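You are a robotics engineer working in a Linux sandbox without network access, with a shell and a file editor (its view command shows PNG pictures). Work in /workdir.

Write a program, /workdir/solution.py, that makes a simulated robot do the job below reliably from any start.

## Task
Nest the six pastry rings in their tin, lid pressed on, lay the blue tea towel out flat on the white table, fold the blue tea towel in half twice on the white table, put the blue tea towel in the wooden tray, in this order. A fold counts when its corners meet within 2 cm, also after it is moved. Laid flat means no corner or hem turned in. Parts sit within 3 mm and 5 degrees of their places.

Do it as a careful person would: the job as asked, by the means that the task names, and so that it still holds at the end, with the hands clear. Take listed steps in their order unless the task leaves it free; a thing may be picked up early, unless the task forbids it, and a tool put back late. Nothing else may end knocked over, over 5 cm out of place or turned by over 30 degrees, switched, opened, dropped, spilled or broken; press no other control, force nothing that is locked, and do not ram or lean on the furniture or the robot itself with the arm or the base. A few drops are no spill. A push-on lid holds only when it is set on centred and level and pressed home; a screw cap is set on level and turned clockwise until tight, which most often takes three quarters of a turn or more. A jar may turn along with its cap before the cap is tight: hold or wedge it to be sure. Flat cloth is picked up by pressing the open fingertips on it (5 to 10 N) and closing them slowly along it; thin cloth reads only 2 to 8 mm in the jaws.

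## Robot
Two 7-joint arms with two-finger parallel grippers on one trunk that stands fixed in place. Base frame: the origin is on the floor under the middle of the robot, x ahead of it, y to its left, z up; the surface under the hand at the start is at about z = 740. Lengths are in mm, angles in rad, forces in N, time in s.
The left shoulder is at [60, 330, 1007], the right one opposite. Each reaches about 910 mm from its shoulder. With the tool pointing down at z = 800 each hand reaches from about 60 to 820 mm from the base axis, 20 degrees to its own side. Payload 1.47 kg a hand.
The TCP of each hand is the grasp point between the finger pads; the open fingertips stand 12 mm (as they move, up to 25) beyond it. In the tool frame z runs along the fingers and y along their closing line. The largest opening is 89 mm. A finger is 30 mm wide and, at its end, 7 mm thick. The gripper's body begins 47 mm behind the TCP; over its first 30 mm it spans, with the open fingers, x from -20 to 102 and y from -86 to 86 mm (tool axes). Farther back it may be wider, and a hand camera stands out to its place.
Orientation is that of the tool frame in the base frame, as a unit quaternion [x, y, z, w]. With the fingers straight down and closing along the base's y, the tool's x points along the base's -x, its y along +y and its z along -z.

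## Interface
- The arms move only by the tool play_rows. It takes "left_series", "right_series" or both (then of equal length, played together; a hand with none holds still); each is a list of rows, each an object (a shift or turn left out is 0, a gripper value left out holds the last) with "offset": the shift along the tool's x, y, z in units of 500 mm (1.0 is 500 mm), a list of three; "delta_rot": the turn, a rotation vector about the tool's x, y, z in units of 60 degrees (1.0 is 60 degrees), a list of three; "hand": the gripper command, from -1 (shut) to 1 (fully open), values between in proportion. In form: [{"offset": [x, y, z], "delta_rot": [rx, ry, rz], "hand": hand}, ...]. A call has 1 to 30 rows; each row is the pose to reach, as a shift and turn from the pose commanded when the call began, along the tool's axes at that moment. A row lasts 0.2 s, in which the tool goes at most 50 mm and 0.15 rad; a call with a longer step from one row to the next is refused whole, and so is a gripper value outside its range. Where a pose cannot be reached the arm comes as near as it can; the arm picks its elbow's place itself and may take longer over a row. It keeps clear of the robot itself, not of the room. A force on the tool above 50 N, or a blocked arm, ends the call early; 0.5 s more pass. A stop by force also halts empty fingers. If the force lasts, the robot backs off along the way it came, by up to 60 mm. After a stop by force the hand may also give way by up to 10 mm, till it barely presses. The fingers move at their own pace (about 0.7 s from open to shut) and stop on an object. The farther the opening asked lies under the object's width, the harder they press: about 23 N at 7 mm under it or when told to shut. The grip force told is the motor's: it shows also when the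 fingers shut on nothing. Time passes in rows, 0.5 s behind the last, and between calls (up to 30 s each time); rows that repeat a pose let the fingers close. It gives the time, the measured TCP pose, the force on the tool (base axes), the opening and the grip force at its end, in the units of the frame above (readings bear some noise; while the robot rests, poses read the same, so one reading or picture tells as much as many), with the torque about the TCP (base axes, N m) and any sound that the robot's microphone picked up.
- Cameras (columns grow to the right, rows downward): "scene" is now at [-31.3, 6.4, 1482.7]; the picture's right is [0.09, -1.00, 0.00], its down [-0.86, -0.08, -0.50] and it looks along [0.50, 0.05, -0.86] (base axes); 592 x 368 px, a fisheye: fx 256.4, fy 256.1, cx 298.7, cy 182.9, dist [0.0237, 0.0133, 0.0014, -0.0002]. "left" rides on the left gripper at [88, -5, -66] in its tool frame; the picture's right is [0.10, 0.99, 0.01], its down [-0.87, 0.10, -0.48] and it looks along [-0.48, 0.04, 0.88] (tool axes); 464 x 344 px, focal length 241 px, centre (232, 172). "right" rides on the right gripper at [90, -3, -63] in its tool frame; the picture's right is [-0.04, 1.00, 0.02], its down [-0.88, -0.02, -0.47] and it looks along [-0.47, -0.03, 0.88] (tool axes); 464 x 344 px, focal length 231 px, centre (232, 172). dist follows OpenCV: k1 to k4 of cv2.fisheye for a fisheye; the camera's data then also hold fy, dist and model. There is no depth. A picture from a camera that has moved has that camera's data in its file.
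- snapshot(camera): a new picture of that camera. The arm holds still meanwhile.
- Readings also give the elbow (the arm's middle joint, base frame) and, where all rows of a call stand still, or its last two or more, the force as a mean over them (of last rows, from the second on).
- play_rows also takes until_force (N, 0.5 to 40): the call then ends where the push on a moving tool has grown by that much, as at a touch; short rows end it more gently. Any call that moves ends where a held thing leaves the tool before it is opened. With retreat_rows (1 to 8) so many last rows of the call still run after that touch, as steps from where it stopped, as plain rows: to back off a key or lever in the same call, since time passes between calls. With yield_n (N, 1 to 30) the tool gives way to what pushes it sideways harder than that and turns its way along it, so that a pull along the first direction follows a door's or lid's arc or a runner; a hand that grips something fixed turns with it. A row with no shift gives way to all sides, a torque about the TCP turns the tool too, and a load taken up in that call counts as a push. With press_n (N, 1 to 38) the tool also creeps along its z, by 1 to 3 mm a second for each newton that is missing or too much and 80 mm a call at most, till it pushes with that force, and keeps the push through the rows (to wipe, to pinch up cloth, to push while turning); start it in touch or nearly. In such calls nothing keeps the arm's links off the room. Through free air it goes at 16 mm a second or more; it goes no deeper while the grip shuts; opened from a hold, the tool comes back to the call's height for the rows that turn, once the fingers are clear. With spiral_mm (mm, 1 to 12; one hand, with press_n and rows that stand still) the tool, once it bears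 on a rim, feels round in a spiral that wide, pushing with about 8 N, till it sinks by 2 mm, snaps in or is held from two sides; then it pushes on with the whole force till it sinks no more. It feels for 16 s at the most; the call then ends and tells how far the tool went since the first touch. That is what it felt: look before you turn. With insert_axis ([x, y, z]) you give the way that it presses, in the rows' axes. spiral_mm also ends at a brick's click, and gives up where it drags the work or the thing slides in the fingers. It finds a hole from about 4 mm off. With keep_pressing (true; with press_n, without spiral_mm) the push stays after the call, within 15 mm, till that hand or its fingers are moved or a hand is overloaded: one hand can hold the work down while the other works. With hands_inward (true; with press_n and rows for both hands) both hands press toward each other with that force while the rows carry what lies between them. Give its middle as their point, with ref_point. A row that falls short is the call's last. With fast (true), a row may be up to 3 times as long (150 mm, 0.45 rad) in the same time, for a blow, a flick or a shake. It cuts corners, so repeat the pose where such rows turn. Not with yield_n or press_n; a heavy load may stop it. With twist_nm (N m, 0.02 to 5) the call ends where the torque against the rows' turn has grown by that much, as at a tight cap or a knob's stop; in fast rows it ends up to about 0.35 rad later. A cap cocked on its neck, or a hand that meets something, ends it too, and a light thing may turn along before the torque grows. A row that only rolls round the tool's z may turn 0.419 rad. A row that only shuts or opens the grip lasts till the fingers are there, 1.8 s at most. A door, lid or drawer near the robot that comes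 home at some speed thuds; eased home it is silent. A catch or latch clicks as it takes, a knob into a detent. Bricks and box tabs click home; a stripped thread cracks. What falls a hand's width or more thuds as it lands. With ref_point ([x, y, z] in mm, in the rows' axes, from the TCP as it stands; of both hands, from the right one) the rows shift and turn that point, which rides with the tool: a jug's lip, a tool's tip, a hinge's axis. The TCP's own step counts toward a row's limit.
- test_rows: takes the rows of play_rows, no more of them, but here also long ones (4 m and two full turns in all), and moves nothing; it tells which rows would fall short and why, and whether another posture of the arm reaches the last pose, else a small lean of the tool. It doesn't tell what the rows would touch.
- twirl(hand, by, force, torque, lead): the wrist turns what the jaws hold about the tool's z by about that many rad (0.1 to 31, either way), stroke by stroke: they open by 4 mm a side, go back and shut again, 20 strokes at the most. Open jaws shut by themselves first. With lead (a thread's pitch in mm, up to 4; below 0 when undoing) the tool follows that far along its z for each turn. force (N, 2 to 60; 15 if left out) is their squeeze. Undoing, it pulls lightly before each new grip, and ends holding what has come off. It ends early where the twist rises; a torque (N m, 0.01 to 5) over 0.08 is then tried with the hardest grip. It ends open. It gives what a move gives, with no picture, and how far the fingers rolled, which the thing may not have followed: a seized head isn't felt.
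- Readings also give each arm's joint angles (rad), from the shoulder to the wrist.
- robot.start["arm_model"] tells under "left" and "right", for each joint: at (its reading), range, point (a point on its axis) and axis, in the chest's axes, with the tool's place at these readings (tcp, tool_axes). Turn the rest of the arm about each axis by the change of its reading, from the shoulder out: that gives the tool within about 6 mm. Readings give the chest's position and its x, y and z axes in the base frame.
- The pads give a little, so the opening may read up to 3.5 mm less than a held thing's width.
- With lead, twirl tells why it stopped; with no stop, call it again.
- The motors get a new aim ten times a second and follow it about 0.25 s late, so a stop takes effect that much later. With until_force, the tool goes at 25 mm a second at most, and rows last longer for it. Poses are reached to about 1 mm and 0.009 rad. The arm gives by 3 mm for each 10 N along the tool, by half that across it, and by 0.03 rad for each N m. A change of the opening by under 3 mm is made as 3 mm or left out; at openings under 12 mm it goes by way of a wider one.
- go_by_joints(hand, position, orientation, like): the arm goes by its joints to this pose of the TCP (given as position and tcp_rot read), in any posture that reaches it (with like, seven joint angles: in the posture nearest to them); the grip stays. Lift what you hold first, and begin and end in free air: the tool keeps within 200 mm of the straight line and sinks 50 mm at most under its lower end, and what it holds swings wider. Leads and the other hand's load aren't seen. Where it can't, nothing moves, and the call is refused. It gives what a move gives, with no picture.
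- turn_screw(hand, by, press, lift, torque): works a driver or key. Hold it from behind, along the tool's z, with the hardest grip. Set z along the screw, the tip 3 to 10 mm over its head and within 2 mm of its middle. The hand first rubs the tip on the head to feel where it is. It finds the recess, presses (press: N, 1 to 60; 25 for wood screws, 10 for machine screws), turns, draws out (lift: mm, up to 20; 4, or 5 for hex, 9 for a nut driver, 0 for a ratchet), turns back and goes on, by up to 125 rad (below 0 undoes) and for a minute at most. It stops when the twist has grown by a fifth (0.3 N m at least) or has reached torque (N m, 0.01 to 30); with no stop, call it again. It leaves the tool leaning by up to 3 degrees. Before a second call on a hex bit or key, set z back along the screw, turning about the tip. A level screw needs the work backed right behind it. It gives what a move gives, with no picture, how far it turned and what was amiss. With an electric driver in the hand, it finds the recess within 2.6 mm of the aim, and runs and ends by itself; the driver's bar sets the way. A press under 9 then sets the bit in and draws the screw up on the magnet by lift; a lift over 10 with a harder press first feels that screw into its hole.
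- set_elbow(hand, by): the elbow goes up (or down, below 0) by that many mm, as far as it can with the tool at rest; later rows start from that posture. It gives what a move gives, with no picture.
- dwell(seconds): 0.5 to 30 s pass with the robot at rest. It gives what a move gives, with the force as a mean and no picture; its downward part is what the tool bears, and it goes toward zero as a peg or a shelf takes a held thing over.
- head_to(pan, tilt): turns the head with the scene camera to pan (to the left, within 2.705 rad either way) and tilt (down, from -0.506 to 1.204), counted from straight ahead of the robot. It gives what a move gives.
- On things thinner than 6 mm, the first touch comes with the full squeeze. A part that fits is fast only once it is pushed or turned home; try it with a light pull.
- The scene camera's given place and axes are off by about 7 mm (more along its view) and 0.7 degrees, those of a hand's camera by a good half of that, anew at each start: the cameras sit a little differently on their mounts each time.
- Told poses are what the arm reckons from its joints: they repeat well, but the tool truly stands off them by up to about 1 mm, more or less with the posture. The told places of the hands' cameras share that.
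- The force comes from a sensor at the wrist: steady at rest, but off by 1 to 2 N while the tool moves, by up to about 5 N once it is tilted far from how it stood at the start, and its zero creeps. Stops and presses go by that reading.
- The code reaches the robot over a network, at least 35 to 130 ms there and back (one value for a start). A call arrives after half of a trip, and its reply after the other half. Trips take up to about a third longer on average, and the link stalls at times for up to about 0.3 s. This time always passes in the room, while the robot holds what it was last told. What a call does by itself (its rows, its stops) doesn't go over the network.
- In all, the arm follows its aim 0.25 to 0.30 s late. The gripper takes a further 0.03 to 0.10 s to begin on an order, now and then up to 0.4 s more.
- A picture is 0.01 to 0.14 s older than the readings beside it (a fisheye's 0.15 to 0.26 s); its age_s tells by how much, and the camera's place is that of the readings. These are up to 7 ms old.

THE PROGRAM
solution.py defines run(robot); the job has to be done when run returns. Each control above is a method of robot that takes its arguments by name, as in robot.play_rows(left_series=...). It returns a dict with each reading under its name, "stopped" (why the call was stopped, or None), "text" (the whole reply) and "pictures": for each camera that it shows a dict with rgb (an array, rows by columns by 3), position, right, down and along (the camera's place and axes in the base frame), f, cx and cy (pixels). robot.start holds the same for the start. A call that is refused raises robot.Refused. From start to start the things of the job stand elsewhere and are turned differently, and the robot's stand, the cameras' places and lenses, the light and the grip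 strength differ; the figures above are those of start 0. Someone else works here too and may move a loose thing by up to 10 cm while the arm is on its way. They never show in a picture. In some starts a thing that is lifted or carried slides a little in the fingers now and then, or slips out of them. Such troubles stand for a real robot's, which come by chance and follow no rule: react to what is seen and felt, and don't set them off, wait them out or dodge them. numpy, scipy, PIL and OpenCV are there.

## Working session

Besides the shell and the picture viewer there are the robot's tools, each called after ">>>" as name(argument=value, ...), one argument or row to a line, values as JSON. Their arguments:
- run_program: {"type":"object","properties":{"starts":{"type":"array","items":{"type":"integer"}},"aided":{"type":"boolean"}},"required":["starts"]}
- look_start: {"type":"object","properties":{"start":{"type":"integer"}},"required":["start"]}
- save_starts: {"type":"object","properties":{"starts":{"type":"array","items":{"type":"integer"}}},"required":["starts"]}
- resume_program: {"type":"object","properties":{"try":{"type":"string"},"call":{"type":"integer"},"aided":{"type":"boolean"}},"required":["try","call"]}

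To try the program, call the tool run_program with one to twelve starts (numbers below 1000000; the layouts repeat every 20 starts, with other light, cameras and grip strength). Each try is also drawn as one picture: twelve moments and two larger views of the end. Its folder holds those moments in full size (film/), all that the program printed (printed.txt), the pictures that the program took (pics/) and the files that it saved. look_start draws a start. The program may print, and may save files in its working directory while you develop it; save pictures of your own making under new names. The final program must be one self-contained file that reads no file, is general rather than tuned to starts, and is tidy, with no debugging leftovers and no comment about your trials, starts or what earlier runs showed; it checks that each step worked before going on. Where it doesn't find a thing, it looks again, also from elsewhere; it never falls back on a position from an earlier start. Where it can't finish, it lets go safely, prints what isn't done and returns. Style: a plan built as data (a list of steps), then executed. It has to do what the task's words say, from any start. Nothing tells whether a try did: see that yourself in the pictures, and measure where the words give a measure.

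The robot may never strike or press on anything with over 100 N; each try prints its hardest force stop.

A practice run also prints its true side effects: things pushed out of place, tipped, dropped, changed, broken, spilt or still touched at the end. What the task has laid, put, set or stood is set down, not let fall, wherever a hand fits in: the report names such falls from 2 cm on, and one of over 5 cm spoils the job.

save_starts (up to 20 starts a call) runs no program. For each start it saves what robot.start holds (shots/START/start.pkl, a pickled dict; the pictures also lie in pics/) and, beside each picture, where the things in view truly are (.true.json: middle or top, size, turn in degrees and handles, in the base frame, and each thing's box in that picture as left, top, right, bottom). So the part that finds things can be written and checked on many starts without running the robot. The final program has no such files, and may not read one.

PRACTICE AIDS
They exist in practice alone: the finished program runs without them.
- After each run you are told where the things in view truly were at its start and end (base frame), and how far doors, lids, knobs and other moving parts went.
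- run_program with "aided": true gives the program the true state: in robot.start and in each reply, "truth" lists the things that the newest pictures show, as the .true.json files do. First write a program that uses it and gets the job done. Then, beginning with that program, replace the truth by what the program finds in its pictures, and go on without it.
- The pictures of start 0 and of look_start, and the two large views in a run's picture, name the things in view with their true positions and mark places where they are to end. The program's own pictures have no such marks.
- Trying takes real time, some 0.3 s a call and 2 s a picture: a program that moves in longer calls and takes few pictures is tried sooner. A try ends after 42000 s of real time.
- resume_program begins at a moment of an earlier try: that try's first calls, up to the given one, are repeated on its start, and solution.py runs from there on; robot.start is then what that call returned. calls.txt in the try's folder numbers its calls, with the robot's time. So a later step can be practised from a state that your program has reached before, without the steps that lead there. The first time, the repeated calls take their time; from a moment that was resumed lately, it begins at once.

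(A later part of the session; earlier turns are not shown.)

```bash
cd /workdir && cat src/25_mount.py src/30_circles.py src/32_scene.py src/34_cloth.py
```

```text
# ---------------------------------------------------------------- how the hand cameras sit

# A finger's outline as its camera sees it: two ends of each edge and the way out of the finger,
# in tool axes, counted from the middle of the pad's tip.
FINGER_OUTLINE = (
    ((15.6, 3.0, -0.5), (15.6, 6.0, -0.5), (1, 0, 1)),
    ((10.0, 0.0, 0.1), (-10.0, 0.0, 0.1), (0, -1, 1)),
    ((-14.15, 0.0, -5.0), (-14.15, 0.0, -30.0), (-1, -1, 0)),
    ((15.9, 7.0, -3.0), (15.9, 7.0, -11.0), (1, 1, 0)),
    ((8.1, 13.75, -20.0), (8.1, 13.75, -35.0), (1, 1, 0)),
)
MOUNT_SPREAD = np.array([2.5, 2.5, 7.0, 0.005, 0.005, 0.005])


def finger_outline(opening):
    """Points on both fingers' outlines, and for each a point along the edge and one outside."""
    triples = []
    for side in (1, -1):
        for start, end, outward in FINGER_OUTLINE:
            along = unit(np.subtract(end, start))
            for point in np.linspace(start, end, 8) + [0, opening / 2, fingertip(opening)]:
                triples.append(np.array([point, point + along, point + outward]) * [1, side, 1])
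    return np.array(triples)


def outline_in_picture(view, outline):
    pixels, along, outside = np.moveaxis(view.project(outline), 1, 0)
    normals = (along - pixels)[:, ::-1] * [1, -1]
    normals /= np.linalg.norm(normals, axis=1, keepdims=True)
    return pixels, normals * np.sign(((outside - pixels) * normals).sum(axis=1, keepdims=True))


def fit_mount(view, tcp, axes, opening):
    """The mount error that lays the fingers' known outline on the picture, and the share that fits."""
    outline = tcp + finger_outline(opening) @ axes.T
    grey = view.rgb.mean(axis=-1)

    def read(image, pixels):
        return ndimage.map_coordinates(image, [pixels[..., 1], pixels[..., 0]], order=1, cval=np.nan)

    def contrast(error):
        view.correct(error)
        pixels, normals = outline_in_picture(view, outline)
        return np.nansum(np.tanh(2 * (read(light, pixels + 2.5 * normals) - read(light, pixels - 2.5 * normals))))

    light = ndimage.gaussian_filter(brightness(view.rgb), 1.5)
    shifts = np.mgrid[-10:11:1.5, -10:11:1.5, -21:22:3.5].reshape(3, -1).T
    error = max((np.r_[shift, 0, 0, 0] for shift in shifts), key=contrast)
    for reach in (4.0, 3.0, 3.0):
        view.correct(error)
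        pixels, normals = outline_in_picture(view, outline)
        steps = np.linspace(-reach, reach, 41)
        rise = np.gradient(read(grey, pixels[:, None] + normals[:, None] * steps[:, None]), axis=1)
        seen = np.isfinite(rise).all(axis=1)
        weight = np.maximum(np.nan_to_num(rise), 0) ** 2 + 1e-9
        edges = pixels + normals * ((weight @ steps) / weight.sum(axis=1))[:, None]

        def misfit(values):
            view.correct(values)
            gaps = ((view.project(outline[:, 0]) - edges) * normals).sum(axis=1)
            return np.r_[gaps[seen], 0.5 * values / MOUNT_SPREAD]

        fit = optimize.least_squares(misfit, error, x_scale=MOUNT_SPREAD, loss="soft_l1", f_scale=0.7)
        error = fit.x
    return error, float(np.mean(np.abs(fit.fun[:-6]) < 0.8))


# ---------------------------------------------------------------- round things in pictures

DIRECTIONS = heading(np.linspace(0, 2 * np.pi, 144, endpoint=False))
OFFSETS = np.linspace(-8, 8, 161)


@dataclass(eq=False)
class Part:
    """A ring, the tin or the lid, as a picture shows it; the radius tells which."""
    centre: np.ndarray
    radius: float
    score: float


def circle_scores(view, grid, z, radii):
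    """For each radius, a map of how well the picture's edges follow a level circle there."""
    colours, seen = view.sample(at(grid.xy, z))
    pixel = (view.position[2] - z) / view.picture["f"]
    light = ndimage.gaussian_filter(brightness(colours), 0.6 * pixel / grid.cell)
    along_x, along_y = np.gradient(light)
    slope = along_x + 1j * along_y
    grain = 2.5 * np.median(np.abs(slope[seen])) if seen.any() else 1.0
    edges = (slope ** 2 / (np.abs(slope) ** 2 + grain ** 2 + 1e-9) * seen).astype(np.complex64)
    half = int(max(radii) / grid.cell) + 6
    span = np.arange(-half, half + 1) * grid.cell
    offset = span[:, None] + 1j * span[None, :]
    scores = []
    for radius in radii:
        weight = np.exp(-0.5 * ((np.abs(offset) - radius) / np.hypot(0.5, 0.6 * pixel)) ** 2)
        kernel = (weight / weight.sum() * np.exp(-2j * np.angle(offset))).astype(np.complex64)
        scores.append(signal.fftconvolve(edges, kernel, mode="same").real)
    return np.array(scores)


def tube_scores(view, grid, foot, top, radii):
    """Like circle_scores, for an upright tube: its rim and its foot both count."""
    radii = np.asarray(radii)
    rims = circle_scores(view, grid, top, radii - WALL / 2)
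    feet = circle_scores(view, grid, foot, radii - 0.75 * WALL)
    return rims + 0.6 * ndimage.maximum_filter(feet, (1, 3, 3))


def radial_rise(view, image, centre, radius, z):
    """How an image rises outward across a circle, from -1 to 1, by direction and by offset."""
    points = centre + DIRECTIONS[:, None] * (radius + OFFSETS)[:, None]
    values, seen = view.sample(at(points, z), image)
    rise = ndimage.gaussian_filter(values, (1.5, 2.5), order=(0, 1), mode=("wrap", "nearest")) * seen
    near = np.abs(rise[:, np.abs(OFFSETS) < 5])
    return rise / (near.max(axis=1, keepdims=True) + 3 * np.median(near) + 1e-9)


def trace_circle(strength, centre, edges=(0.0,), reach=3.0):
    """The centre at which circles at these offsets gather the most strength, and their mean strength."""
    best = np.zeros(2)
    for span in (reach, reach / 8):
        shifts = Grid.around(best, span, span / 10).xy.reshape(-1, 2)
        offsets = (shifts @ DIRECTIONS.T)[:, None] + np.array(edges)[:, None]
        columns = np.rint(np.interp(offsets, OFFSETS, np.arange(len(OFFSETS)))).astype(int)
        scores = strength[np.arange(len(DIRECTIONS)), columns].mean(axis=(1, 2))
        best = shifts[scores.argmax()]
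    return centre + best, float(scores.max())


def trace_ring(view, centre, radius, top, reach=1.5):
    rise = radial_rise(view, brightness(view.rgb), centre, radius, top)
    return trace_circle(np.abs(rise) ** 0.7, centre, (0.0, -WALL), reach)


def trace_tin(view, centre, z, reach=3.0):
    """The tin by its rim, which is brighter than the hollow it surrounds."""
    rise = radial_rise(view, brightness(view.rgb), centre, TIN_RADIUS - WALL, z + TIN_HEIGHT)
    return trace_circle(rise, centre, reach=reach)


def trace_nested(view, centre, radius, floor):
    """The innermost ring in the tin, by its bluish top and by its wall against the dark floor."""
    logs = np.log(view.rgb + 25)
    steel = logs[..., 2] - 0.5 * logs[..., 0]
    far_side = DIRECTIONS @ unit(centre - view.position[:2]) > 0.2
    for reach in (min(6.0, TIN_RADIUS - WALL - radius), 1.5):
        inner, outer = (radial_rise(view, steel, centre, edge, floor + RING_HEIGHT) for edge in (radius - WALL, radius))
        foot = radial_rise(view, brightness(view.rgb), centre, radius - WALL, floor) * far_side[:, None]
        centre, score = trace_circle(np.minimum(inner, -outer) / 2 + (inner - outer) / 4 + foot, centre, reach=reach)
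    return centre, score


def find_lid(view, grid, z):
    """The red lid, lying at the height z, by its outline."""
    red, _ = view.tints()
    redness, seen = view.sample(at(grid.xy, z + LID_HEIGHT / 2), red)
    depth = ndimage.distance_transform_edt(np.pad((redness > 0.35) & seen, 1))[1:-1, 1:-1] * grid.cell
    centre, score = grid.place(np.unravel_index(depth.argmax(), depth.shape)), 0.0
    if depth.max() > 0.7 * LID_RADIUS:
        far_side = DIRECTIONS @ (centre - view.position[:2]) + LID_RADIUS > 0
        for reach in (5.0, 2.0):
            rise = radial_rise(view, -red, centre, LID_RADIUS, z + LID_HEIGHT * far_side[:, None])
            centre, score = trace_circle(rise, centre, reach=reach)
    return Part(centre, LID_RADIUS, 2 * score)


def find_tubes(view, grid, foot, top, radii):
    scores = tube_scores(view, grid, foot, top, radii)
    best, sizes = scores.max(axis=0), scores.argmax(axis=0)
    peaks = (best > 0.5) & (best == ndimage.maximum_filter(best, int(31 / grid.cell)))
    return [Part(centre, radii[size], float(score))
            for centre, size, score in zip(grid.xy[peaks], sizes[peaks], best[peaks])]


def distinct(parts):
    """Of sightings that overlap, the clearest."""
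    kept = []
    for part in sorted(parts, key=lambda part: -part.score):
        if all(distance(part.centre, other.centre) > 0.8 * (part.radius + other.radius) for other in kept):
            kept.append(part)
    return kept


def spot_parts(view, grid, z):
    """The steel rings, the cream tin and the red lid that stand on this patch of the table."""
    red, blue = view.tints()

    def off_colour(part, top, expected):
        band = at(part.centre + (part.radius - np.arange(0.5, 6))[:, None, None] * DIRECTIONS, top)
        return max(distance([view.sample(band, image)[0].mean() for image in (red, blue)], expected) - 0.08, 0)

    rings = find_tubes(view, grid, z, z + RING_HEIGHT, RING_RADII)
    tins = find_tubes(view, grid, z + TIN_FLOOR, z + TIN_HEIGHT, [TIN_RADIUS])
    for ring in rings:
        ring.centre = trace_ring(view, ring.centre, ring.radius, z + RING_HEIGHT)[0]
        ring.score -= 2.5 * off_colour(ring, z + RING_HEIGHT, (-0.02, 0.02))
    for tin in tins:
        tin.centre, rim = trace_tin(view, tin.centre, z)
        tin.score += rim - 0.3 - 4 * off_colour(tin, z + TIN_HEIGHT, (0.04, -0.12))
    return distinct([part for part in rings + tins + [find_lid(view, grid, z)] if part.score > 0.65])


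# ---------------------------------------------------------------- the table and the tray


@dataclass
class Frame:
    """A place on the table with a direction; local coordinates run ahead and to the left."""
    origin: np.ndarray
    yaw: float

    @property
    def axes(self):
        return heading(self.yaw + np.array([0, np.pi / 2]))

    def place(self, local):
        return self.origin + np.asarray(local, float) @ self.axes

    def local(self, xy):
        return (np.asarray(xy, float)[..., :2] - self.origin) @ self.axes.T


def rectangle(size):
    """Corners about the origin, counter-clockwise from the near right one."""
    return np.array([(-1, -1), (1, -1), (1, 1), (-1, 1)]) * np.asarray(size) / 2


def find_front_edge(views, z):
    """The table's frame: its origin lies on the front edge, straight ahead of the robot."""
    depths, across = np.arange(170.0, 450.0, 2.0), np.arange(-260.0, 400.0, 6.0)
    yaws = np.radians(np.arange(-14, 14.1, 0.25))
    rise = np.zeros((len(yaws), len(depths)))
    for row, yaw in zip(rise, yaws):
        points = at(depths[:, None, None] * [1, 0] + across[:, None] * heading(yaw + np.pi / 2), z)
        for colours, seen in (view.sample(points) for view in views):
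            slope = ndimage.gaussian_filter1d(brightness(colours), 1.5, axis=0, order=1)
            row += (np.tanh(30 * slope) * seen).sum(axis=1)
    yaw, depth = np.unravel_index(rise.argmax(), rise.shape)
    return Frame(np.array([depths[depth], 0.0]), yaws[yaw])


def find_tray(view, z, guesses):
    """The tray's frame, by laying its outline on the picture near the guesses, and how well it fits."""
    red, blue = view.tints()
    wood = (red - blue - brightness(view.rgb)).astype(np.float32)
    corners = rectangle(TRAY_SIZE)
    sides = np.linspace(corners, np.roll(corners, -1, axis=0), 14)[1:-1].reshape(-1, 2)
    normals = np.tile([(0, -1), (1, 0), (0, 1), (-1, 0)], (12, 1))

    def fit(values, band):
        spin = np.exp(1j * values[:, 2:])
        points, outward = (np.stack([(part @ [1, 1j] * spin).real, (part @ [1, 1j] * spin).imag], axis=-1)
                           for part in (sides, normals))
        points = points + values[:, None, :2]
        height = z + TRAY_HEIGHT * (((points - view.position[:2]) * outward).sum(axis=-1) > 0)
        (inner, seen), (outer, _) = (view.sample(at(points + way * outward, height), wood) for way in (-band, band))
        return (np.tanh(2.5 * (inner - outer)) * seen).mean(axis=1)

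    values = np.array([[*guess.origin, guess.yaw] for guess in guesses])
    steps = np.mgrid[-2:3, -2:3, -2:3].reshape(3, -1).T * [1, 1, 1 / 150]
    for band in (14.0, 8.0, 5.0, 3.0):
        values = (values[np.argsort(-fit(values, 1.7 * band))[:4], None] + 0.6 * band * steps).reshape(-1, 3)
    scores = fit(values, 4.0)
    return Frame(values[scores.argmax(), :2], values[scores.argmax(), 2]), float(scores.max())


# ---------------------------------------------------------------- the towel in pictures


@dataclass
class Tip:
    """A place where the towel's outline comes to a point."""
    place: np.ndarray
    inward: np.ndarray
    angle: float

    @property
    def square(self):
        return abs(self.angle - np.pi / 2) < 0.4


@dataclass
class Sheet:
    """A four-sided outline: its corners, counter-clockwise from the near right one, and its deepest flaw."""
    corners: np.ndarray
    flaw: float

    def measures(self, length, width, slack):
        """Whether it is a clean rectangle of this length ahead and this width across."""
        sides = np.linalg.norm(self.corners - np.roll(self.corners, -1, axis=0), axis=1)
        return self.flaw < slack and np.abs(sides - [length, width] * 2).max() < slack


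def grown(mask, by, grid):
    return ndimage.distance_transform_edt(~mask) * grid.cell <= by


def dye_map(views, points):
    """How blue these points look in the nearest pictures, and which of them any picture shows."""
    dye, seen = 0.0, 0.0
    for view in views:
        red, blue = view.tints()
        values, in_view = view.sample(points, (blue - red) * (blue > -0.12))
        weight = in_view / np.linalg.norm(points - view.position, axis=-1) ** 8
        dye, seen = dye + values * weight, seen + weight
    return dye / (seen + 1e-60), seen > 0


def blue_squares(dye, grid):
    """The largest group of the towel's squares."""
    squares = dye > max(0.3, 0.55 * np.percentile(dye, 99.8))
    squares = ndimage.binary_opening(squares, iterations=int(np.ceil(1.4 / grid.cell)))
    return squares & largest_patch(grown(squares, 15, grid))


def towel_mask(views, grid, z, table):
    """The cells of the table that the towel covers: its blue squares and the pale stripes beside them."""
    dye, seen = dye_map(views, at(grid.xy, z))
    seen &= table.local(grid.xy)[..., 0] > 0
    squares = blue_squares(dye * seen, grid)
    if squares.sum() * grid.cell ** 2 < 600:
        raise Stuck("the towel is not in sight")
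    near = grown(squares, 16, grid) & seen
    around = grown(near, 25, grid) & ~near & seen
    mask = near & (dye > 0.075 + np.clip(np.median(dye[around]) if around.any() else 0, -0.03, 0.05))
    return largest_patch(ndimage.binary_fill_holes(~grown(~grown(mask, 14, grid), 14, grid)))


def outline(mask, grid):
    """Points along a patch's border, 2 mm apart."""
    contours, _ = cv2.findContours(mask.astype(np.uint8), cv2.RETR_EXTERNAL, cv2.CHAIN_APPROX_NONE)
    points = ndimage.gaussian_filter1d(grid.place(max(contours, key=len)[:, 0, ::-1]), 1.5, axis=0, mode="wrap")
    points = np.vstack([points, points[:1]])
    run = np.r_[0, np.cumsum(np.linalg.norm(np.diff(points, axis=0), axis=1))]
    return np.stack([np.interp(np.arange(0, run[-1], 2.0), run, axis) for axis in points.T], axis=-1)


def tip_at(border, index):
    """The tip at a point of the border; where straight edges meet there, it is their crossing."""
    sides = [border[(index + way * np.arange(8, 36)) % len(border)] for way in (1, -1)]
    middles = [side.mean(axis=0) for side in sides]
    ways = [unit(np.linspace(-1, 1, len(side)) @ side) for side in sides]
    angle = float(np.arccos(np.clip(ways[0] @ ways[1], -1, 1)))
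    runs = np.linalg.lstsq(np.transpose([ways[0], -ways[1]]), middles[1] - middles[0], rcond=None)[0]
    crossing = middles[0] + runs[0] * ways[0]
    if abs(angle - np.pi / 2) < 0.35 and distance(crossing, border[index]) < 13:
        return Tip(crossing, unit(ways[0] + ways[1]), angle)
    return Tip(border[index], unit(np.mean(middles, axis=0) - border[index]), angle)


def find_tips(border):
    """The border's outward points."""
    chord = np.roll(border, -20, axis=0) - np.roll(border, 20, axis=0)
    out = border - np.roll(border, 20, axis=0)
    sense = np.sign(cv2.contourArea(border.astype(np.float32), oriented=True))
    bulge = sense * (out[:, 0] * chord[:, 1] - out[:, 1] * chord[:, 0]) / (np.linalg.norm(chord, axis=1) + 1e-9)
    peaks = (bulge > 16) & (bulge == ndimage.maximum_filter1d(bulge, 31, mode="wrap"))
    return [tip_at(border, index) for index in np.flatnonzero(peaks)]


def farthest_tip(border, direction):
    return tip_at(border, int(np.argmax(border @ direction)))


def fit_sheet(border, yaw):
    """The four straight sides that fit a border, as seen looking along this yaw."""
    turned = yaw + wrap(np.radians(cv2.minAreaRect(border.astype(np.float32))[2]) - yaw, np.pi / 2)
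    normals, offsets = [], []
    for outward in turned + np.pi / 2 * np.arange(-2, 2):
        side = Frame(np.zeros(2), outward)
        out, along = side.local(border).T
        fitted = chosen = (out > out.max() - 45) & (np.abs(along - along.mean()) < 0.44 * np.ptp(along))
        if chosen.sum() < 10:
            raise Stuck("the towel does not have four sides")
        for _ in range(4):
            slope, offset = np.polyfit(along[fitted], out[fitted], 1)
            off = np.abs(out - slope * along - offset)
            fitted = chosen & (off <= np.percentile(off[chosen], 75))
        normals.append(side.place((1.0, -slope)))
        offsets.append(offset)
    corners = np.array([np.linalg.solve([normals[i], normals[i - 3]], [offsets[i], offsets[i - 3]]) for i in range(4)])
    off = np.abs(border @ np.transpose(normals) - offsets).min(axis=1)
    blunt = np.linalg.norm(border - corners[:, None], axis=-1).min(axis=1)
    return Sheet(corners, float(max(off.max(), blunt.max())))
```

```bash
cd /workdir && cat src/35_arms.py src/40_rig.py src/50_bench.py src/90_plan.py
```

```text
# ---------------------------------------------------------------- what the arms can do

# A hand as balls in tool axes (x, y, z, radius): fingers, body, camera and wrist.
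HAND_BALLS = np.array([(0, 0, 10, 24), (0, 0, -20, 34), (0, 42, -70, 36), (0, -42, -70, 36),
                       (0, 0, -115, 52), (0, 0, -170, 50), (0, 0, -240, 62),
                       (95, 0, -76, 32), (62, 0, -115, 22)], float)


def clearance(tool, other):
    """The gap between two hands."""
    first, second = (hand[:3] + HAND_BALLS[:, :3] @ tool_axes(hand).T for hand in (tool, other))
    apart = np.linalg.norm(first[:, None] - second, axis=-1)
    return float((apart - HAND_BALLS[:, 3] - HAND_BALLS[:, 3:]).min())


def arm_slack(hand, tool):
    """How much farther the arm could stretch."""
    fingers = tool_axes(tool)[:, 2]
    wrist = tool[:3] - WRIST_LENGTH * fingers - at(SHOULDER[hand], SHOULDER_Z)
    crank = unit(np.cross(fingers, [-wrist[1], wrist[0], 0]))
    return ARM_LENGTH - float(np.linalg.norm(wrist - WRIST_CRANK * crank))


def tips_at(xy, z, yaw, lean=(0.0, 0.0), opening=0.0):
    """The pose that puts the middle between the fingertips at a place."""
    tool = pose(xy, z, yaw, lean)
    tool[:3] -= fingertip(opening) * tool_axes(tool)[:, 2]
    return tool


def reaching(hand, xy, z, yaw, lean=(0.0, 0.0)):
    """Like tips_at, with the fingers leaning outward as far as it takes to get there."""
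    outward = unit(np.subtract(xy[:2], SHOULDER[hand]))
    tools = [tips_at(xy, z, yaw, lean + extra * outward) for extra in np.arange(0, 1.3, 0.025)]
    return max(tools, key=lambda tool: min(arm_slack(hand, tool), 0.0))


def wrist_turn(hand, xy, yaw):
    """How far a yaw turns the wrist from the middle of its range."""
    return abs(SIDE[hand] * (yaw - bearing(np.subtract(xy[:2], SHOULDER[hand]))) - np.pi)


def yaw_choices(hand, xy, yaw, period=np.pi):
    """The yaws that are the same to the jaws and that the wrist can take."""
    yaws = yaw + period * np.arange(-round(12 / period), round(12 / period) + 1)
    return [choice for choice in yaws if wrist_turn(hand, xy, choice) <= WRIST_RANGE]


# ---------------------------------------------------------------- the robot


class Rig:
    """The robot, moved by tool poses in the base frame."""

    def __init__(self, robot):
        self.robot = robot
        self.now = robot.start
        self.mount = {}
        self.white = {}
        self.aim = {}
        for hand in HANDS:
            outward = bearing(self.position(hand)[:2] - SHOULDER[hand])
            wrist = self.now[f"{hand}_joint angles"][-1] + np.pi
            self.aim[hand] = self.measured(hand, outward + SIDE[hand] * wrist)

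    def position(self, hand):
        return np.array(self.now[f"{hand}_position"], float)

    def axes(self, hand):
        return Rotation.from_quat(self.now[f"{hand}_tcp_rot"]).as_matrix()

    def opening(self, hand):
        return float(self.now[f"{hand}_gripper_width"])

    def force(self, hand):
        return np.array(self.now[f"{hand}_contact_force"], float)

    def measured(self, hand, near_yaw=None):
        near_yaw = self.aim[hand][3] if near_yaw is None else near_yaw
        axes = self.axes(hand)
        lean = unit(axes[:2, 2]) * np.arccos(np.clip(-axes[2, 2], -1, 1))
        yaw = bearing(turn([-lean[1], lean[0], 0]) @ -axes[:, 0])
        position = self.position(hand)
        return pose(position, position[2], near_yaw + wrap(yaw - near_yaw), lean)

    def call(self, control, **arguments):
        try:
            reply = getattr(self.robot, control)(**arguments)
        except self.robot.Refused as refusal:
            raise Stuck(f"the robot refused: {refusal}") from refusal
        if "left_position" in reply:
            self.now = reply
        return reply

    def look(self, camera):
        picture = self.call("snapshot", camera=camera)["pictures"][camera]
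        view = View(picture, self.mount.get(camera))
        view.white = self.white.get(camera)
        if camera in self.mount:
            view.hide_gripper(self.position(camera), self.axes(camera), self.opening(camera), 1.5)
        return view

    def rows(self, hand, path, openings=None):
        origin, axes = self.aim[hand][:3], tool_axes(self.aim[hand])
        rows = [{"offset": ((tool[:3] - origin) @ axes / 500).tolist(),
                 "delta_rot": (turn_vector(axes.T @ tool_axes(tool)) * 3 / np.pi).tolist()}
                for tool in path]
        for row, opening in zip(rows, [] if openings is None else openings):
            row["hand"] = float(np.clip(2 * opening / OPEN - 1, -1, 1))
        return rows

    def paths(self, goals, step, hold=0):
        """Rows' poses through each hand's waypoints, at most `step` apart and in time with each other."""
        corners = np.array([np.vstack([self.aim[hand], goals[hand]]) for hand in goals])
        legs = []
        for start, end in zip(np.moveaxis(corners, 1, 0), np.moveaxis(corners, 1, 0)[1:]):
            way = np.linalg.norm((end - start).reshape(-1, 2, 3), axis=-1) / [step, 0.13]
            legs.extend(np.linspace(start, end, max(int(np.ceil(way.max() - 1e-6)), 1) + 1)[1:])
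        return dict(zip(goals, np.moveaxis(np.array(legs + legs[-1:] * hold), 1, 0)))

    def move(self, goals, step=45.0, hold=0, opening=None, **options):
        """Take the hands through their waypoints; True if nothing ended the move early."""
        paths = self.paths(goals, step, hold)
        count = len(next(iter(paths.values())))
        openings = None if opening is None else np.broadcast_to(opening, count)
        for part in np.array_split(np.arange(count), -(-count // 30)):
            series = {f"{hand}_series": self.rows(hand, path[part], None if opening is None else openings[part])
                      for hand, path in paths.items()}
            reply = self.call("play_rows", **series, **options)
            early = reply["stopped"] or "out of reach" in reply["text"]
            for hand, path in paths.items():
                reached = np.linalg.norm(path[part, :3] - self.position(hand), axis=1).argmin()
                self.aim[hand] = path[part[reached if early else -1]].copy()
                self.follow(hand, 0.0 if early else 2.5)
            if early:
                return False
        return True

    def follow(self, hand, slack):
        """Rows count from the commanded pose: where the tool is not there, count from the tool."""
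        measured = self.measured(hand)
        for part, limit in ((slice(0, 3), slack), (slice(3, 6), 0.02)):
            if distance(measured[part], self.aim[hand][part]) > limit:
                self.aim[hand][part] = measured[part]

    def relax(self, hand):
        """Bring a parked arm back to its easy posture, where it can."""
        if np.abs(np.subtract(self.now[f"{hand}_joint angles"], EASY_POSTURE)).max() > 0.6:
            with suppress(Stuck):
                self.call("go_by_joints", hand=hand, position=self.now[f"{hand}_position"],
                          orientation=self.now[f"{hand}_tcp_rot"], like=EASY_POSTURE)
                self.follow(hand, 0.0)

    def go(self, hand, *waypoints, **options):
        return self.move({hand: waypoints}, **options)

    def shift(self, hands, xy=(0.0, 0.0), z=0.0, **options):
        return self.move({hand: shifted(self.aim[hand], xy, z) for hand in hands}, **options)

    def grip(self, hands, opening):
        self.shift(hands, opening=opening)


# ---------------------------------------------------------------- getting to know the table

SWEEPS = ((90, 240), (170, 350), (20, 290))  # depths behind the front edge at which the hands look
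CLEAR = 115.0  # a TCP this far over the table passes over everything on it


class Bench:
    """The table and where things stand on it."""

    def __init__(self, robot):
        self.rig = Rig(robot)
        self.z = ROUGH_TABLE_Z
        self.grid = Grid((150, -750), (1050, 750), 5.0)
        self.cloth = np.zeros(self.grid.shape, bool)
        self.table = self.tray = self.tin = None
        self.parts = []

    def travel(self, goals, **options):
        """Go to these poses over the things on the table."""
        ways = {}
        for hand, goal in goals.items():
            ways[hand] = np.array([self.rig.aim[hand], goal, goal])
            ways[hand][:2, 2] = np.maximum(ways[hand][:2, 2], self.z + CLEAR)
        if not self.rig.move(ways, **options):
            raise Stuck("an arm did not get to its place")

    def park(self, *hands):
        goals = {hand: pose((250, 480 * SIDE[hand]), 1080, SIDE[hand] * np.pi / 2) for hand in hands}
        if any(distance(self.rig.aim[hand][:3], goals[hand][:3]) > 20 for hand in hands):
            self.travel(goals, opening=OPEN)
            for hand in hands:
                self.rig.relax(hand)

    def sweep(self, depths):
        """Pictures from both hands as they pass along the table."""
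        views = {hand: [] for hand in HANDS}
        for depth, way in zip(depths, (1, -1)):
            for middle in (155, 5, -145)[::way]:
                self.rig.move({hand: reaching(hand, self.table.place((depth, middle + 175 * SIDE[hand])),
                                              self.z + 175, SIDE[hand] * np.pi / 2) for hand in HANDS}, hold=1)
                for hand in HANDS:
                    views[hand].append(self.rig.look(hand))
        return views

    def calibrate(self):
        """Find how the hand cameras sit, from their own fingers against the table."""
        fits = {hand: [] for hand in HANDS}
        for depth, middle in ((90, 155), (90, 5), (180, 80), (240, -60)):
            self.travel({hand: pose(self.table.place((depth, middle + 175 * SIDE[hand])), self.z + 200,
                                    SIDE[hand] * np.pi / 2) for hand in HANDS}, opening=OPEN)
            for hand in HANDS:
                view = self.rig.look(hand)
                fits[hand].append(fit_mount(view, self.rig.position(hand), self.rig.axes(hand), self.rig.opening(hand)))
                self.rig.mount[hand] = max(fits[hand], key=lambda fit: fit[1])[0]
            if all(max(share for _, share in fits[hand]) > 0.9 for hand in HANDS):
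                break

    def note(self, views):
        """Take stock of the parts and of the cloths in a sweep's pictures."""
        parts, votes = [], np.zeros(self.grid.shape)
        for view in views["left"] + views["right"]:
            below = view.position[:2] + 110 * unit(view.axes[2, :2])
            parts += spot_parts(view, Grid.around(below, 230, 1.0), self.z)
            red, blue = view.tints()
            dyed, seen = view.sample(at(self.grid.xy, self.z + 20), np.maximum(blue, 0) - red)
            votes += np.where(dyed > 0.22, 1.0, -1.0) * seen
        self.parts = [part for part in distinct(parts) if self.table.local(part.centre)[0] > -20]
        self.cloth = ndimage.binary_opening(ndimage.binary_closing(votes > 0, iterations=3), iterations=2)
        self.cloth &= self.table.local(self.grid.xy)[..., 0] > 30

    def off_tray(self, xy):
        return (np.abs(self.tray.local(xy)) - np.divide(TRAY_SIZE, 2)).max(axis=-1)

    def room(self, xy, without=None):
        """How far places lie from the cloths, the tray and the parts."""
        xy = np.asarray(xy)
        gaps = [self.grid.sample(ndimage.distance_transform_edt(~self.cloth) * self.grid.cell, xy), self.off_tray(xy)]
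        gaps += [np.linalg.norm(xy - part.centre, axis=-1) - part.radius for part in self.parts if part is not without]
        return np.min(gaps, axis=0)

    def bare_spot(self, near):
        """A free place on the table that both hands reach."""
        xy = self.grid.xy.reshape(-1, 2)
        stretch = np.max([np.linalg.norm(xy - SHOULDER[hand], axis=1) for hand in HANDS], axis=0)
        room = np.minimum(self.room(xy), self.table.local(xy)[:, 0] - 10)
        effort = 0.05 * np.linalg.norm(xy - near, axis=1) + np.maximum(stretch - EASY_REACH + 20, 0)
        return xy[np.argmax(np.minimum(room, 70) - effort)]

    def touch_table(self):
        rig, spot = self.rig, self.bare_spot(self.table.place((150, 0)))
        self.park("right")
        self.travel({"left": tips_at(spot, self.z + 50, np.pi / 2)}, opening=0)
        for rise, step in ((0, 5.0), (4, 1.0)):
            rig.shift(["left"], z=rise)
            if rig.go("left", tips_at(spot, self.z - 25, np.pi / 2), step=step, until_force=3):
                raise Stuck("the table was not felt")
        felt = rig.position("left")[2] - fingertip(0)
        if abs(felt - self.z) > 18:
            raise Stuck("something lay where the table was to be felt")
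        self.z = felt

    def find_tray(self):
        """The tray, roughly from the head and then closely from the right hand."""
        guesses = [Frame(self.table.place((depth, side)), self.table.yaw + yaw) for depth in range(140, 540, 20)
                   for side in range(-800, 200, 20) for yaw in (-0.3, -0.15, 0, 0.15, 0.3)]
        self.park(*HANDS)
        rough, _ = find_tray(self.rig.look("scene"), self.z, guesses)
        self.travel({"right": reaching("right", rough.place((-20, 20)), self.z + 260, rough.yaw - np.pi / 2)})
        self.tray, score = find_tray(self.rig.look("right"), self.z, [rough])
        if score < 0.45:
            raise Stuck("the tray was not found")

    def explore(self):
        self.rig.call("head_to", pan=0.0, tilt=0.9)
        self.park(*HANDS)
        self.table = find_front_edge([self.rig.look("scene")], self.z)
        self.find_tray()
        self.calibrate()
        views = self.sweep(SWEEPS[0])
        self.rig.white = {hand: np.median([table_white(view) for view in views[hand]], axis=0) for hand in HANDS}
        self.note(views)
        self.touch_table()
        self.table = find_front_edge(views["left"] + views["right"], self.z)
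        self.note(views)


# ---------------------------------------------------------------- the plan


@dataclass
class Step:
    """A step of the job. Its functions raise Stuck where they fail.

    check: looks whether the step's result holds; the steps without one test theirs as they go.
    """
    name: str
    work: Callable
    let_go: Callable
    tries: int
    check: Optional[Callable] = None


def make_plan(bench):
    tin, towel, park = TinWork(bench), TowelWork(bench), partial(bench.park, *HANDS)
    return [
        Step("look over the table", bench.explore, park, 3),
        *[Step(f"nest the {name} ring", partial(tin.nest, radius), tin.let_go, 7)
          for name, radius in zip(RING_NAMES, RING_RADII)],
        Step("press the lid on", tin.close, tin.let_go, 7),
        Step("lay the towel out flat", towel.spread, towel.let_go, 10, partial(towel.sheet, 0)),
        Step("fold the towel in half", towel.fold, towel.let_go, 5, partial(towel.sheet, 1)),
        Step("fold the towel in half again", towel.fold_again, towel.let_go, 5, partial(towel.sheet, 2)),
        Step("put the towel in the tray", towel.put_away, towel.let_go, 4, towel.check_put_away),
        Step("clear the hands", park, park, 2),
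    ]


def succeeds(step, action):
    try:
        if action:
            action()
    except Stuck as trouble:
        print(f"{step.name}: {trouble}")
        return False
    return True


def run(robot):
    """Work through the plan; after a failure, go on behind the last step whose result still holds."""
    plan, done = make_plan(Bench(robot)), 0
    while done < len(plan):
        step = plan[done]
        if succeeds(step, step.work) and succeeds(step, step.check):
            done += 1
            continue
        succeeds(step, step.let_go)
        step.tries -= 1
        if not step.tries:
            print("Not done:", "; ".join(step.name for step in plan[done:-1]))
            return
        while done and not succeeds(plan[done - 1], plan[done - 1].check):
            done -= 1
    print("Done.")
```

```bash
cd /workdir && cat src/60_tin.py; cat dev/y_base.py dev/lim.py dev/y6.py dev/mk.sh dev/mkres.sh dev/mkx.sh
```

```text
# ---------------------------------------------------------------- the rings and the lid

GRIP_DEPTH = 9.0
CARRY = 45.0  # a carried part's lower edge, over the table
AHEAD = 50.0  # the TCP stands this far beyond a part that its camera looks at
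TIN_YAW = np.pi / 2
CENTRED = 1.6


class TinWork:
    """Nests the rings and closes the tin. The left hand does it; the right one hands over far parts."""

    def __init__(self, bench):
        self.bench, self.rig = bench, bench.rig
        self.tin = None
        self.hollow = np.zeros(2)  # the innermost ring's centre, from the tin's

    def grip_yaw(self, hand, part):
        """The yaw at which the fingers, and the camera's view, are freest of the part's neighbours."""
        half = grip_radius(part.radius)
        fingers = [(x, side * (half + y)) for x in (-15, 0, 15) for y in (2, 10, 22) for side in (1, -1)]
        yaws = np.array(yaw_choices(hand, part.centre, self.rig.aim[hand][3], np.pi / 12))
        room = self.bench.room([Frame(part.centre, yaw).place(fingers + [(-half - 30, 0)]) for yaw in yaws], part)
        room = np.minimum(room, 12)
        return yaws[np.argmax(room.min(axis=1) + room.mean(axis=1) - np.abs(yaws - self.rig.aim[hand][3]))]

    def inspect(self, part):
        """Look at a part from close by: the part as it is now, and the hand that stands over it."""
        bench = self.bench
        for _ in range(3):
            near = distance(part.centre, SHOULDER["left"]) < EASY_REACH or part.centre[1] > 0
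            hand = "left" if near or part.radius == TIN_RADIUS else "right"
            yaw = TIN_YAW if part.radius == TIN_RADIUS else self.grip_yaw(hand, part)
            bench.park(OTHER[hand])
            bench.travel({hand: reaching(hand, part.centre + 0.7 * AHEAD * heading(yaw), bench.z + 90, yaw)}, opening=OPEN)
            expected = part
            seen = spot_parts(self.rig.look(hand), Grid.around(expected.centre, 150, 0.7), bench.z)
            part = min(seen, key=lambda other: distance(other.centre, expected.centre), default=None)
            bench.parts = distinct(seen + [old for old in bench.parts if distance(old.centre, expected.centre) > 55])
            if part is None or distance(part.centre, expected.centre) > 40:
                break
            if distance(part.centre, expected.centre) < 8 and part.radius == expected.radius and part in bench.parts:
                return part, hand
        return None, None

    def locate(self, radius):
        """The part with this radius, and the hand over it; the table is searched again if it has gone."""
        bench = self.bench
        for depths in (None, *SWEEPS):
            if depths:
                bench.park(*HANDS)
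                bench.note(bench.sweep(depths))
            tried = []
            for _ in range(4):
                likely = [part for part in bench.parts if abs(part.radius - radius) < 5
                          and (part.radius == LID_RADIUS) == (radius == LID_RADIUS)
                          and all(distance(part.centre, place) > 15 for place in tried)]
                if likely:
                    best = max(likely, key=lambda part: part.score - 0.15 * abs(part.radius - radius))
                    tried.append(best.centre)
                    part, hand = self.inspect(best)
                    if part and part.radius == radius:
                        return part, hand
        raise Stuck("a part was not found")

    def holding(self, hand, radius):
        return -4.5 < self.rig.opening(hand) - 2 * grip_radius(radius) < 2.5

    def grip_pose(self, radius, xy, lift, yaw):
        """The pose that holds a part with its lower edge this far over the table."""
        top = KNOB_TOP if radius == LID_RADIUS else RING_HEIGHT
        return tips_at(xy, self.bench.z + lift + top - GRIP_DEPTH, yaw, opening=2 * grip_radius(radius))

    def pick(self, hand, part):
        rig, width = self.rig, 2 * grip_radius(part.radius)
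        grip = self.grip_pose(part.radius, part.centre, 0, rig.aim[hand][3])
        rig.go(hand, shifted(grip, z=60), shifted(grip, z=GRIP_DEPTH + 16), step=25, opening=width + 13)
        if not rig.go(hand, grip, step=5, until_force=6):
            raise Stuck("the fingers met something beside a part")
        rig.grip([hand], width - 8)
        if not self.holding(hand, part.radius):
            rig.grip([hand], width + 13)
        rig.go(hand, shifted(grip, z=CARRY), step=20)
        if not self.holding(hand, part.radius):
            raise Stuck("a part was not in the grip")

    def carry(self, hand, part, xy, yaw):
        """Carry a part low over the table, round the cloths and away from the edge."""
        bench, start, goal = self.bench, self.rig.aim[hand], self.grip_pose(part.radius, xy, CARRY, yaw)
        bends = Grid.around((start + goal) / 2, 180, 30).xy.reshape(-1, 2)
        ways = np.concatenate([np.linspace(start[:2], bends, 15), np.linspace(bends, goal[:2], 15)])
        gaps = bench.grid.sample(ndimage.distance_transform_edt(~bench.cloth) * bench.grid.cell, ways)
        crowded = np.maximum(part.radius + 25 - np.minimum(gaps, bench.table.local(ways)[..., 0]), 0).sum(axis=0)
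        bend = (start + goal) / 2
        bend[:2] = bends[np.argmin(crowded + np.linalg.norm(np.diff(ways, axis=0), axis=-1).sum(axis=0))]
        arrived = self.rig.go(hand, bend, goal, step=30, hold=1)
        part.centre = self.rig.position(hand)[:2]
        if not (arrived and self.holding(hand, part.radius)):
            raise Stuck("a part did not arrive in the grip")

    def set_down(self, hand, part):
        rig, spot = self.rig, self.bench.bare_spot(part.centre)
        self.carry(hand, part, spot, SIDE[hand] * np.pi / 2)
        rig.shift([hand], z=-CARRY - 1, step=4, until_force=3)
        rig.grip([hand], 2 * grip_radius(part.radius) + 13)
        rig.shift([hand], z=60)

    def fetch(self, radius):
        """Bring a part over the tin in the left hand."""
        self.tin = self.tin or self.locate(TIN_RADIUS)[0]
        part, hand = self.locate(radius)
        self.pick(hand, part)
        if hand == "right":
            self.set_down(hand, part)
            return self.fetch(radius)
        self.carry(hand, part, self.tin.centre + AHEAD * heading(TIN_YAW), TIN_YAW)
        centre, score = trace_tin(self.rig.look(hand), self.tin.centre, self.bench.z, 4.0)
        if score < 0.33:
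            self.set_down(hand, part)
            raise Stuck("the tin was no longer in its place")
        self.tin.centre = centre
        return part

    def lower_into_tin(self, part, entry, seat, lift, slack):
        """Let a part in at one place and down to another; if it jams, put it back on the table."""
        rig = self.rig
        over, inside, down = (self.grip_pose(part.radius, xy, height, TIN_YAW) for xy, height in
                              ((entry, TIN_HEIGHT + 5), (entry, max(lift, RING_HEIGHT - 2)), (seat, lift)))
        rig.go("left", shifted(over, z=3), step=25)
        rig.follow("left", 0.0)
        rig.go("left", over, inside, down, step=3, until_force=4)
        if not self.holding("left", part.radius):
            raise Stuck("a part left the grip over the tin")
        if rig.position("left")[2] > down[2] + slack:
            rig.go("left", shifted(over, z=3), step=20)
            self.set_down("left", part)
            raise Stuck("a part did not go into its place")
        self.bench.parts.remove(part)

    def look_at_tin(self):
        place = self.tin.centre + AHEAD * heading(TIN_YAW)
        self.rig.go("left", shifted(self.rig.aim["left"], z=20), pose(place, self.bench.z + 95, TIN_YAW), step=30, hold=1)
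        return self.rig.look("left")

    def measure_nested(self, radius):
        """Whether this ring is the innermost one on the tin's floor; notes where it stands."""
        view = self.look_at_tin()
        self.tin.centre, _ = trace_tin(view, self.tin.centre, self.bench.z, 5.0)
        traces = {size: trace_nested(view, self.tin.centre, size, self.bench.z + TIN_FLOOR)
                  for size in RING_RADII if 0 <= size - radius < 5}
        centre, score = traces[radius]
        nested = score >= max(0.17, *(other for _, other in traces.values()))
        if nested:
            self.hollow = centre - self.tin.centre
        return nested

    def centre_ring(self, radius, overshoot):
        """Dip a corner of the shut fingers into the innermost ring and push it to the middle."""
        tilt, depth, ahead = 0.75, 3.0, heading(TIN_YAW)
        section = Frame(np.zeros(2), TIN_YAW).place(rectangle((2 * depth, 2 * FINGER_THICKNESS)))
        push = -unit(self.hollow)
        reach = overshoot + min(np.sqrt((corner @ push) ** 2 + (radius - WALL) ** 2 - corner @ corner) - corner @ push
                                for corner in section)

        def corner_at(offset, z):
            middle = self.tin.centre + offset + FINGER_WIDTH / 2 * np.cos(tilt) * -ahead
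            top = self.bench.z + TIN_FLOOR + RING_HEIGHT
            return tips_at(middle, top + z + FINGER_WIDTH / 2 * np.sin(tilt), TIN_YAW, -tilt * ahead)

        self.rig.go("left", corner_at(self.hollow, 25), corner_at(self.hollow, 8), opening=0)
        self.rig.follow("left", 0.0)
        self.rig.go("left", corner_at(self.hollow, -depth), corner_at(reach * push, -depth), step=2, until_force=4)
        self.rig.go("left", corner_at((reach - 1) * push, 25), step=15)

    def nest(self, radius):
        if self.tin is None:
            self.tin, _ = self.locate(TIN_RADIUS)
            nested = self.measure_nested(radius)
        else:
            nested = False
        if not nested:
            ring = self.fetch(radius)
            entry = self.tin.centre + self.hollow
            seat = entry - self.hollow * min(1.0, 1.0 / (np.linalg.norm(self.hollow) + 1e-9))
            fits = np.hypot(radius + 3.5 + FINGER_THICKNESS, FINGER_WIDTH / 2) < TIN_RADIUS - WALL
            tips = 1.0 + (TIN_FLOOR + RING_HEIGHT if fits else TIN_HEIGHT)
            self.lower_into_tin(ring, entry, seat, tips + GRIP_DEPTH - RING_HEIGHT, 8.0)
            self.rig.grip(["left"], 2 * radius + 5)
        for overshoot in (0.6, 1.1, 1.6, 1.0):
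            if not self.measure_nested(radius):
                raise Stuck("the ring does not stand in the tin")
            if np.linalg.norm(self.hollow) < CENTRED:
                return
            self.centre_ring(radius, overshoot)
        raise Stuck("the ring stays off centre")

    def close(self):
        rig, lid = self.rig, self.fetch(LID_RADIUS)
        self.lower_into_tin(lid, self.tin.centre, self.tin.centre, LID_SEAT, 4.0)
        for force in (14, 22, 30, 38, 38):
            rig.shift(["left"], hold=7, press_n=force)
            if "snap" in rig.now["text"]:
                break
        else:
            rig.shift(["left"], z=20, step=10)
            self.bench.parts.append(lid)
            self.set_down("left", lid)
            raise Stuck("the lid did not snap on")
        self.bench.tin = self.tin
        rig.grip(["left"], 45)
        rig.shift(["left"], z=60)

    def let_go(self):
        """Set down what a hand still holds, and forget where the tin stood."""
        self.tin = None
        for hand in HANDS:
            if self.rig.now[f"{hand}_grasp_force"] > 5 and self.rig.opening(hand) > 10:
                self.rig.shift([hand], z=40)
                self.set_down(hand, Part(self.rig.position(hand)[:2], self.rig.opening(hand) / 2, 0.0))


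def grip_radius(radius):
    return KNOB_RADIUS if radius == LID_RADIUS else radius


import inspect as _insp, traceback
def _fmt(x):
    if isinstance(x,Part): return 'Part(%s r%.0f %.2f)'%(r1(x.centre),x.radius,x.score)
    if isinstance(x,Tip): return 'Tip(%s to%.0f a%.2f)'%(r1(x.place),np.degrees(bearing(x.inward)),x.angle)
    if isinstance(x,Sheet): return 'Sheet(%s sides%s flaw%.1f)'%(x.corners.astype(int).tolist(),np.linalg.norm(x.corners-np.roll(x.corners,-1,0),axis=1).astype(int).tolist(),x.flaw)
    if isinstance(x,Frame): return 'Frame(%s %.1f)'%(r1(x.origin),np.degrees(x.yaw))
    if isinstance(x,np.ndarray): return str(r1(x)) if x.size<13 else 'array%s'%(x.shape,)
    if isinstance(x,(float,np.floating)): return '%.2f'%x
    if isinstance(x,(tuple,list)): return '('+', '.join(map(_fmt,x[:12]))+')'
    if isinstance(x,dict): return '{'+', '.join(k+':'+_fmt(v) for k,v in x.items())+'}'
    if isinstance(x,(View,Grid)) or hasattr(x,'rig'): return '.'
    return str(x)[:300]
def traced(f,name,after=None):
    def w(*a,**k):
        old=STATE['tag']; STATE['tag']=name
        try: r=f(*a,**k)
        finally: STATE['tag']=old
        log('<',name,_fmt(a),'->',_fmt(r),after(*a) if after else ''); return r
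    return w
def trace(cls,*names,after=None):
    for n in names:
        if cls is None: globals()[n]=traced(globals()[n],n,after)
        else: setattr(cls,n,traced(getattr(cls,n),n,after))
def tintruth(*a):
    if 'ring tin' not in TRUTH: return ''
    c=np.array(TRUTH['ring tin']['centre'])
    return 'TRUE tin %s '%c[:2]+' '.join('%s%s/%s'%(k[:7],(np.array(t['centre'])-c).astype(int),t.get('tilt')) for k,t in TRUTH.items() if ('pastry' in k or 'lid' in k) and distance(t['centre'][:2],c[:2])<45)
trace(Bench,'touch_table','find_tray','note','calibrate',after=lambda b,*a:_fmt((b.z,b.table,b.tray,b.parts)))
trace(TinWork,'inspect','pick','set_down','centre_ring','lower_into_tin')
trace(TinWork,'measure_nested','fetch',after=lambda t,*a:_fmt((t.tin,t.hollow))+tintruth())
trace(None,'trace_nested')
def _tw(*a):
    t=TRUTH.get('blue tea towel'); return 'TOWEL %s open %s'%(np.array(t['own_corners']).astype(int).tolist(),t['lies_open']) if t else ''
trace(TowelWork,*[n for n in vars(TowelWork) if n.startswith(('take_','open_','lay_','fold','put_','check','hang','sheet','slide','lying'))],after=_tw)
trace(None,'fit_sheet',after=_tw)
trace(Hands,'stretch','gather','scoop','clasp',after=lambda h,*a:_fmt([h.rig.opening(k) for k in HANDS]))
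def save_state(b):
    log('STATE',STATE['calls'],repr(dict(z=float(b.z),table=(b.table.origin.tolist(),float(b.table.yaw)),tray=(b.tray.origin.tolist(),float(b.tray.yaw)),tin=b.tin.centre.tolist(),mount={h:m.tolist() for h,m in b.rig.mount.items()},white={h:m.tolist() for h,m in b.rig.white.items()})))
def load_state(b,s):
    b.z=s['z']; b.table=Frame(np.array(s['table'][0]),s['table'][1]); b.tray=Frame(np.array(s['tray'][0]),s['tray'][1]); b.tin=Part(np.array(s['tin']),TIN_RADIUS,1); b.rig.mount={h:np.array(m) for h,m in s['mount'].items()}; b.rig.white={h:np.array(m) for h,m in s['white'].items()}
LIMIT_MIN=25
# full plan with logging and a wall-clock limit
T0=time.time(); LIMIT=LIMIT_MIN*60
_succ=succeeds; _mk=make_plan; B=[]
class TimeUp(Exception): pass
def make_plan(b): B.append(b); return _mk(b)
def succeeds(step,action):
    b=B[0]
    if action is step.work:
        if time.time()-T0>LIMIT and 'flat' in step.name: raise TimeUp
        if 'flat' in step.name and len(B)==1: B.append(0); save_state(b)
        log('STEP',step.name,'call',STATE['calls'],'min %.0f'%((time.time()-T0)/60))
    try:
        if action: action()
    except Stuck as e:
        log('STUCK',e); print(step.name+':',str(e)[-70:]); return False
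    return True
def _after(name,cams):
    f=getattr(TowelWork,name)
    def w(self,*a):
        r=f(self,*a)
        for c in cams: snap(self.rig,c,'after_'+name)
        towel(name); return r
    setattr(TowelWork,name,w)
_after('hang',('scene',)); _after('lay_flat',HANDS)
_run=run
def run(robot):
    try: _run(robot)
    except TimeUp: print('time up')
#!/bin/bash
# usage: mk.sh experiment.py  -> solution.py = src + helpers + experiment
cd /workdir; cat src/*.py dev/x_base.py "$@" > solution.py; python3 -m py_compile solution.py
#!/bin/bash
# mkres.sh rundir first last : solution that loads the state of that run and does cloth stages first..last
cd /workdir
S=$(grep -h '^STATE' $1/log.txt | tail -1 | cut -d' ' -f3-)
cat > dev/yr.py <<F
def run(robot):
    begin(robot); b=Bench(robot); w=TowelWork(b); load_state(b,$S); save_state(b)
    try:
        for n,f in list(enumerate((w.open_out,lambda:(w.lay_flat(),w.smooth_corners()),w.fold,w.fold_again,w.put_away,w.check_put_away)))[$2:$3+1]:
            f(); snap(b.rig,'scene','after%d'%n); towel('after%d call %d'%(n,STATE['calls']))
    except Stuck as e: log('STUCK',e); print('STUCK',e); snap(b.rig,'scene','stuck'); towel('stuck')
F
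bash dev/mk.sh dev/y_base.py dev/yr.py
#!/bin/bash
# mkx.sh "rundirs" experiment.py... : solution that loads the matching state and calls exp(b,w)
cd /workdir
S=$(for d in $1; do grep -h '^STATE' $d/log.txt | tail -1 | cut -d' ' -f3-; done | paste -sd,)
cat > dev/yr.py <<F
def run(robot):
    begin(robot); b=Bench(robot); w=TowelWork(b); snap(b.rig,'scene','first'); t=TRUTH['linen tray']['top']
    load_state(b,min([$S],key=lambda s:distance(s['tray'][0],t[:2]))); save_state(b)
    global rep
    def rep(tag,cams=('scene',)):
        vs=[snap(b.rig,cam,tag.replace(' ','')) for cam in cams]; c=np.array(TRUTH['blue tea towel']['own_corners'],float); c=np.c_[w.lane.local(c),c[:,2]-b.z]
        print(tag,'#%d s%d'%(STATE['calls'],STATE['n']),' '.join('%d,%d,%d'%tuple(p) for p in c.round()),'/'.join('%.1f'%b.rig.opening(h) for h in HANDS if b.rig.opening(h)<20)); return c
    try: exp(b,w)
    except Stuck as e: log('STUCK',e); print('STUCK',e); rep('stuck')
F
shift
bash dev/mk.sh dev/y_base.py "$@" dev/yr.py
```

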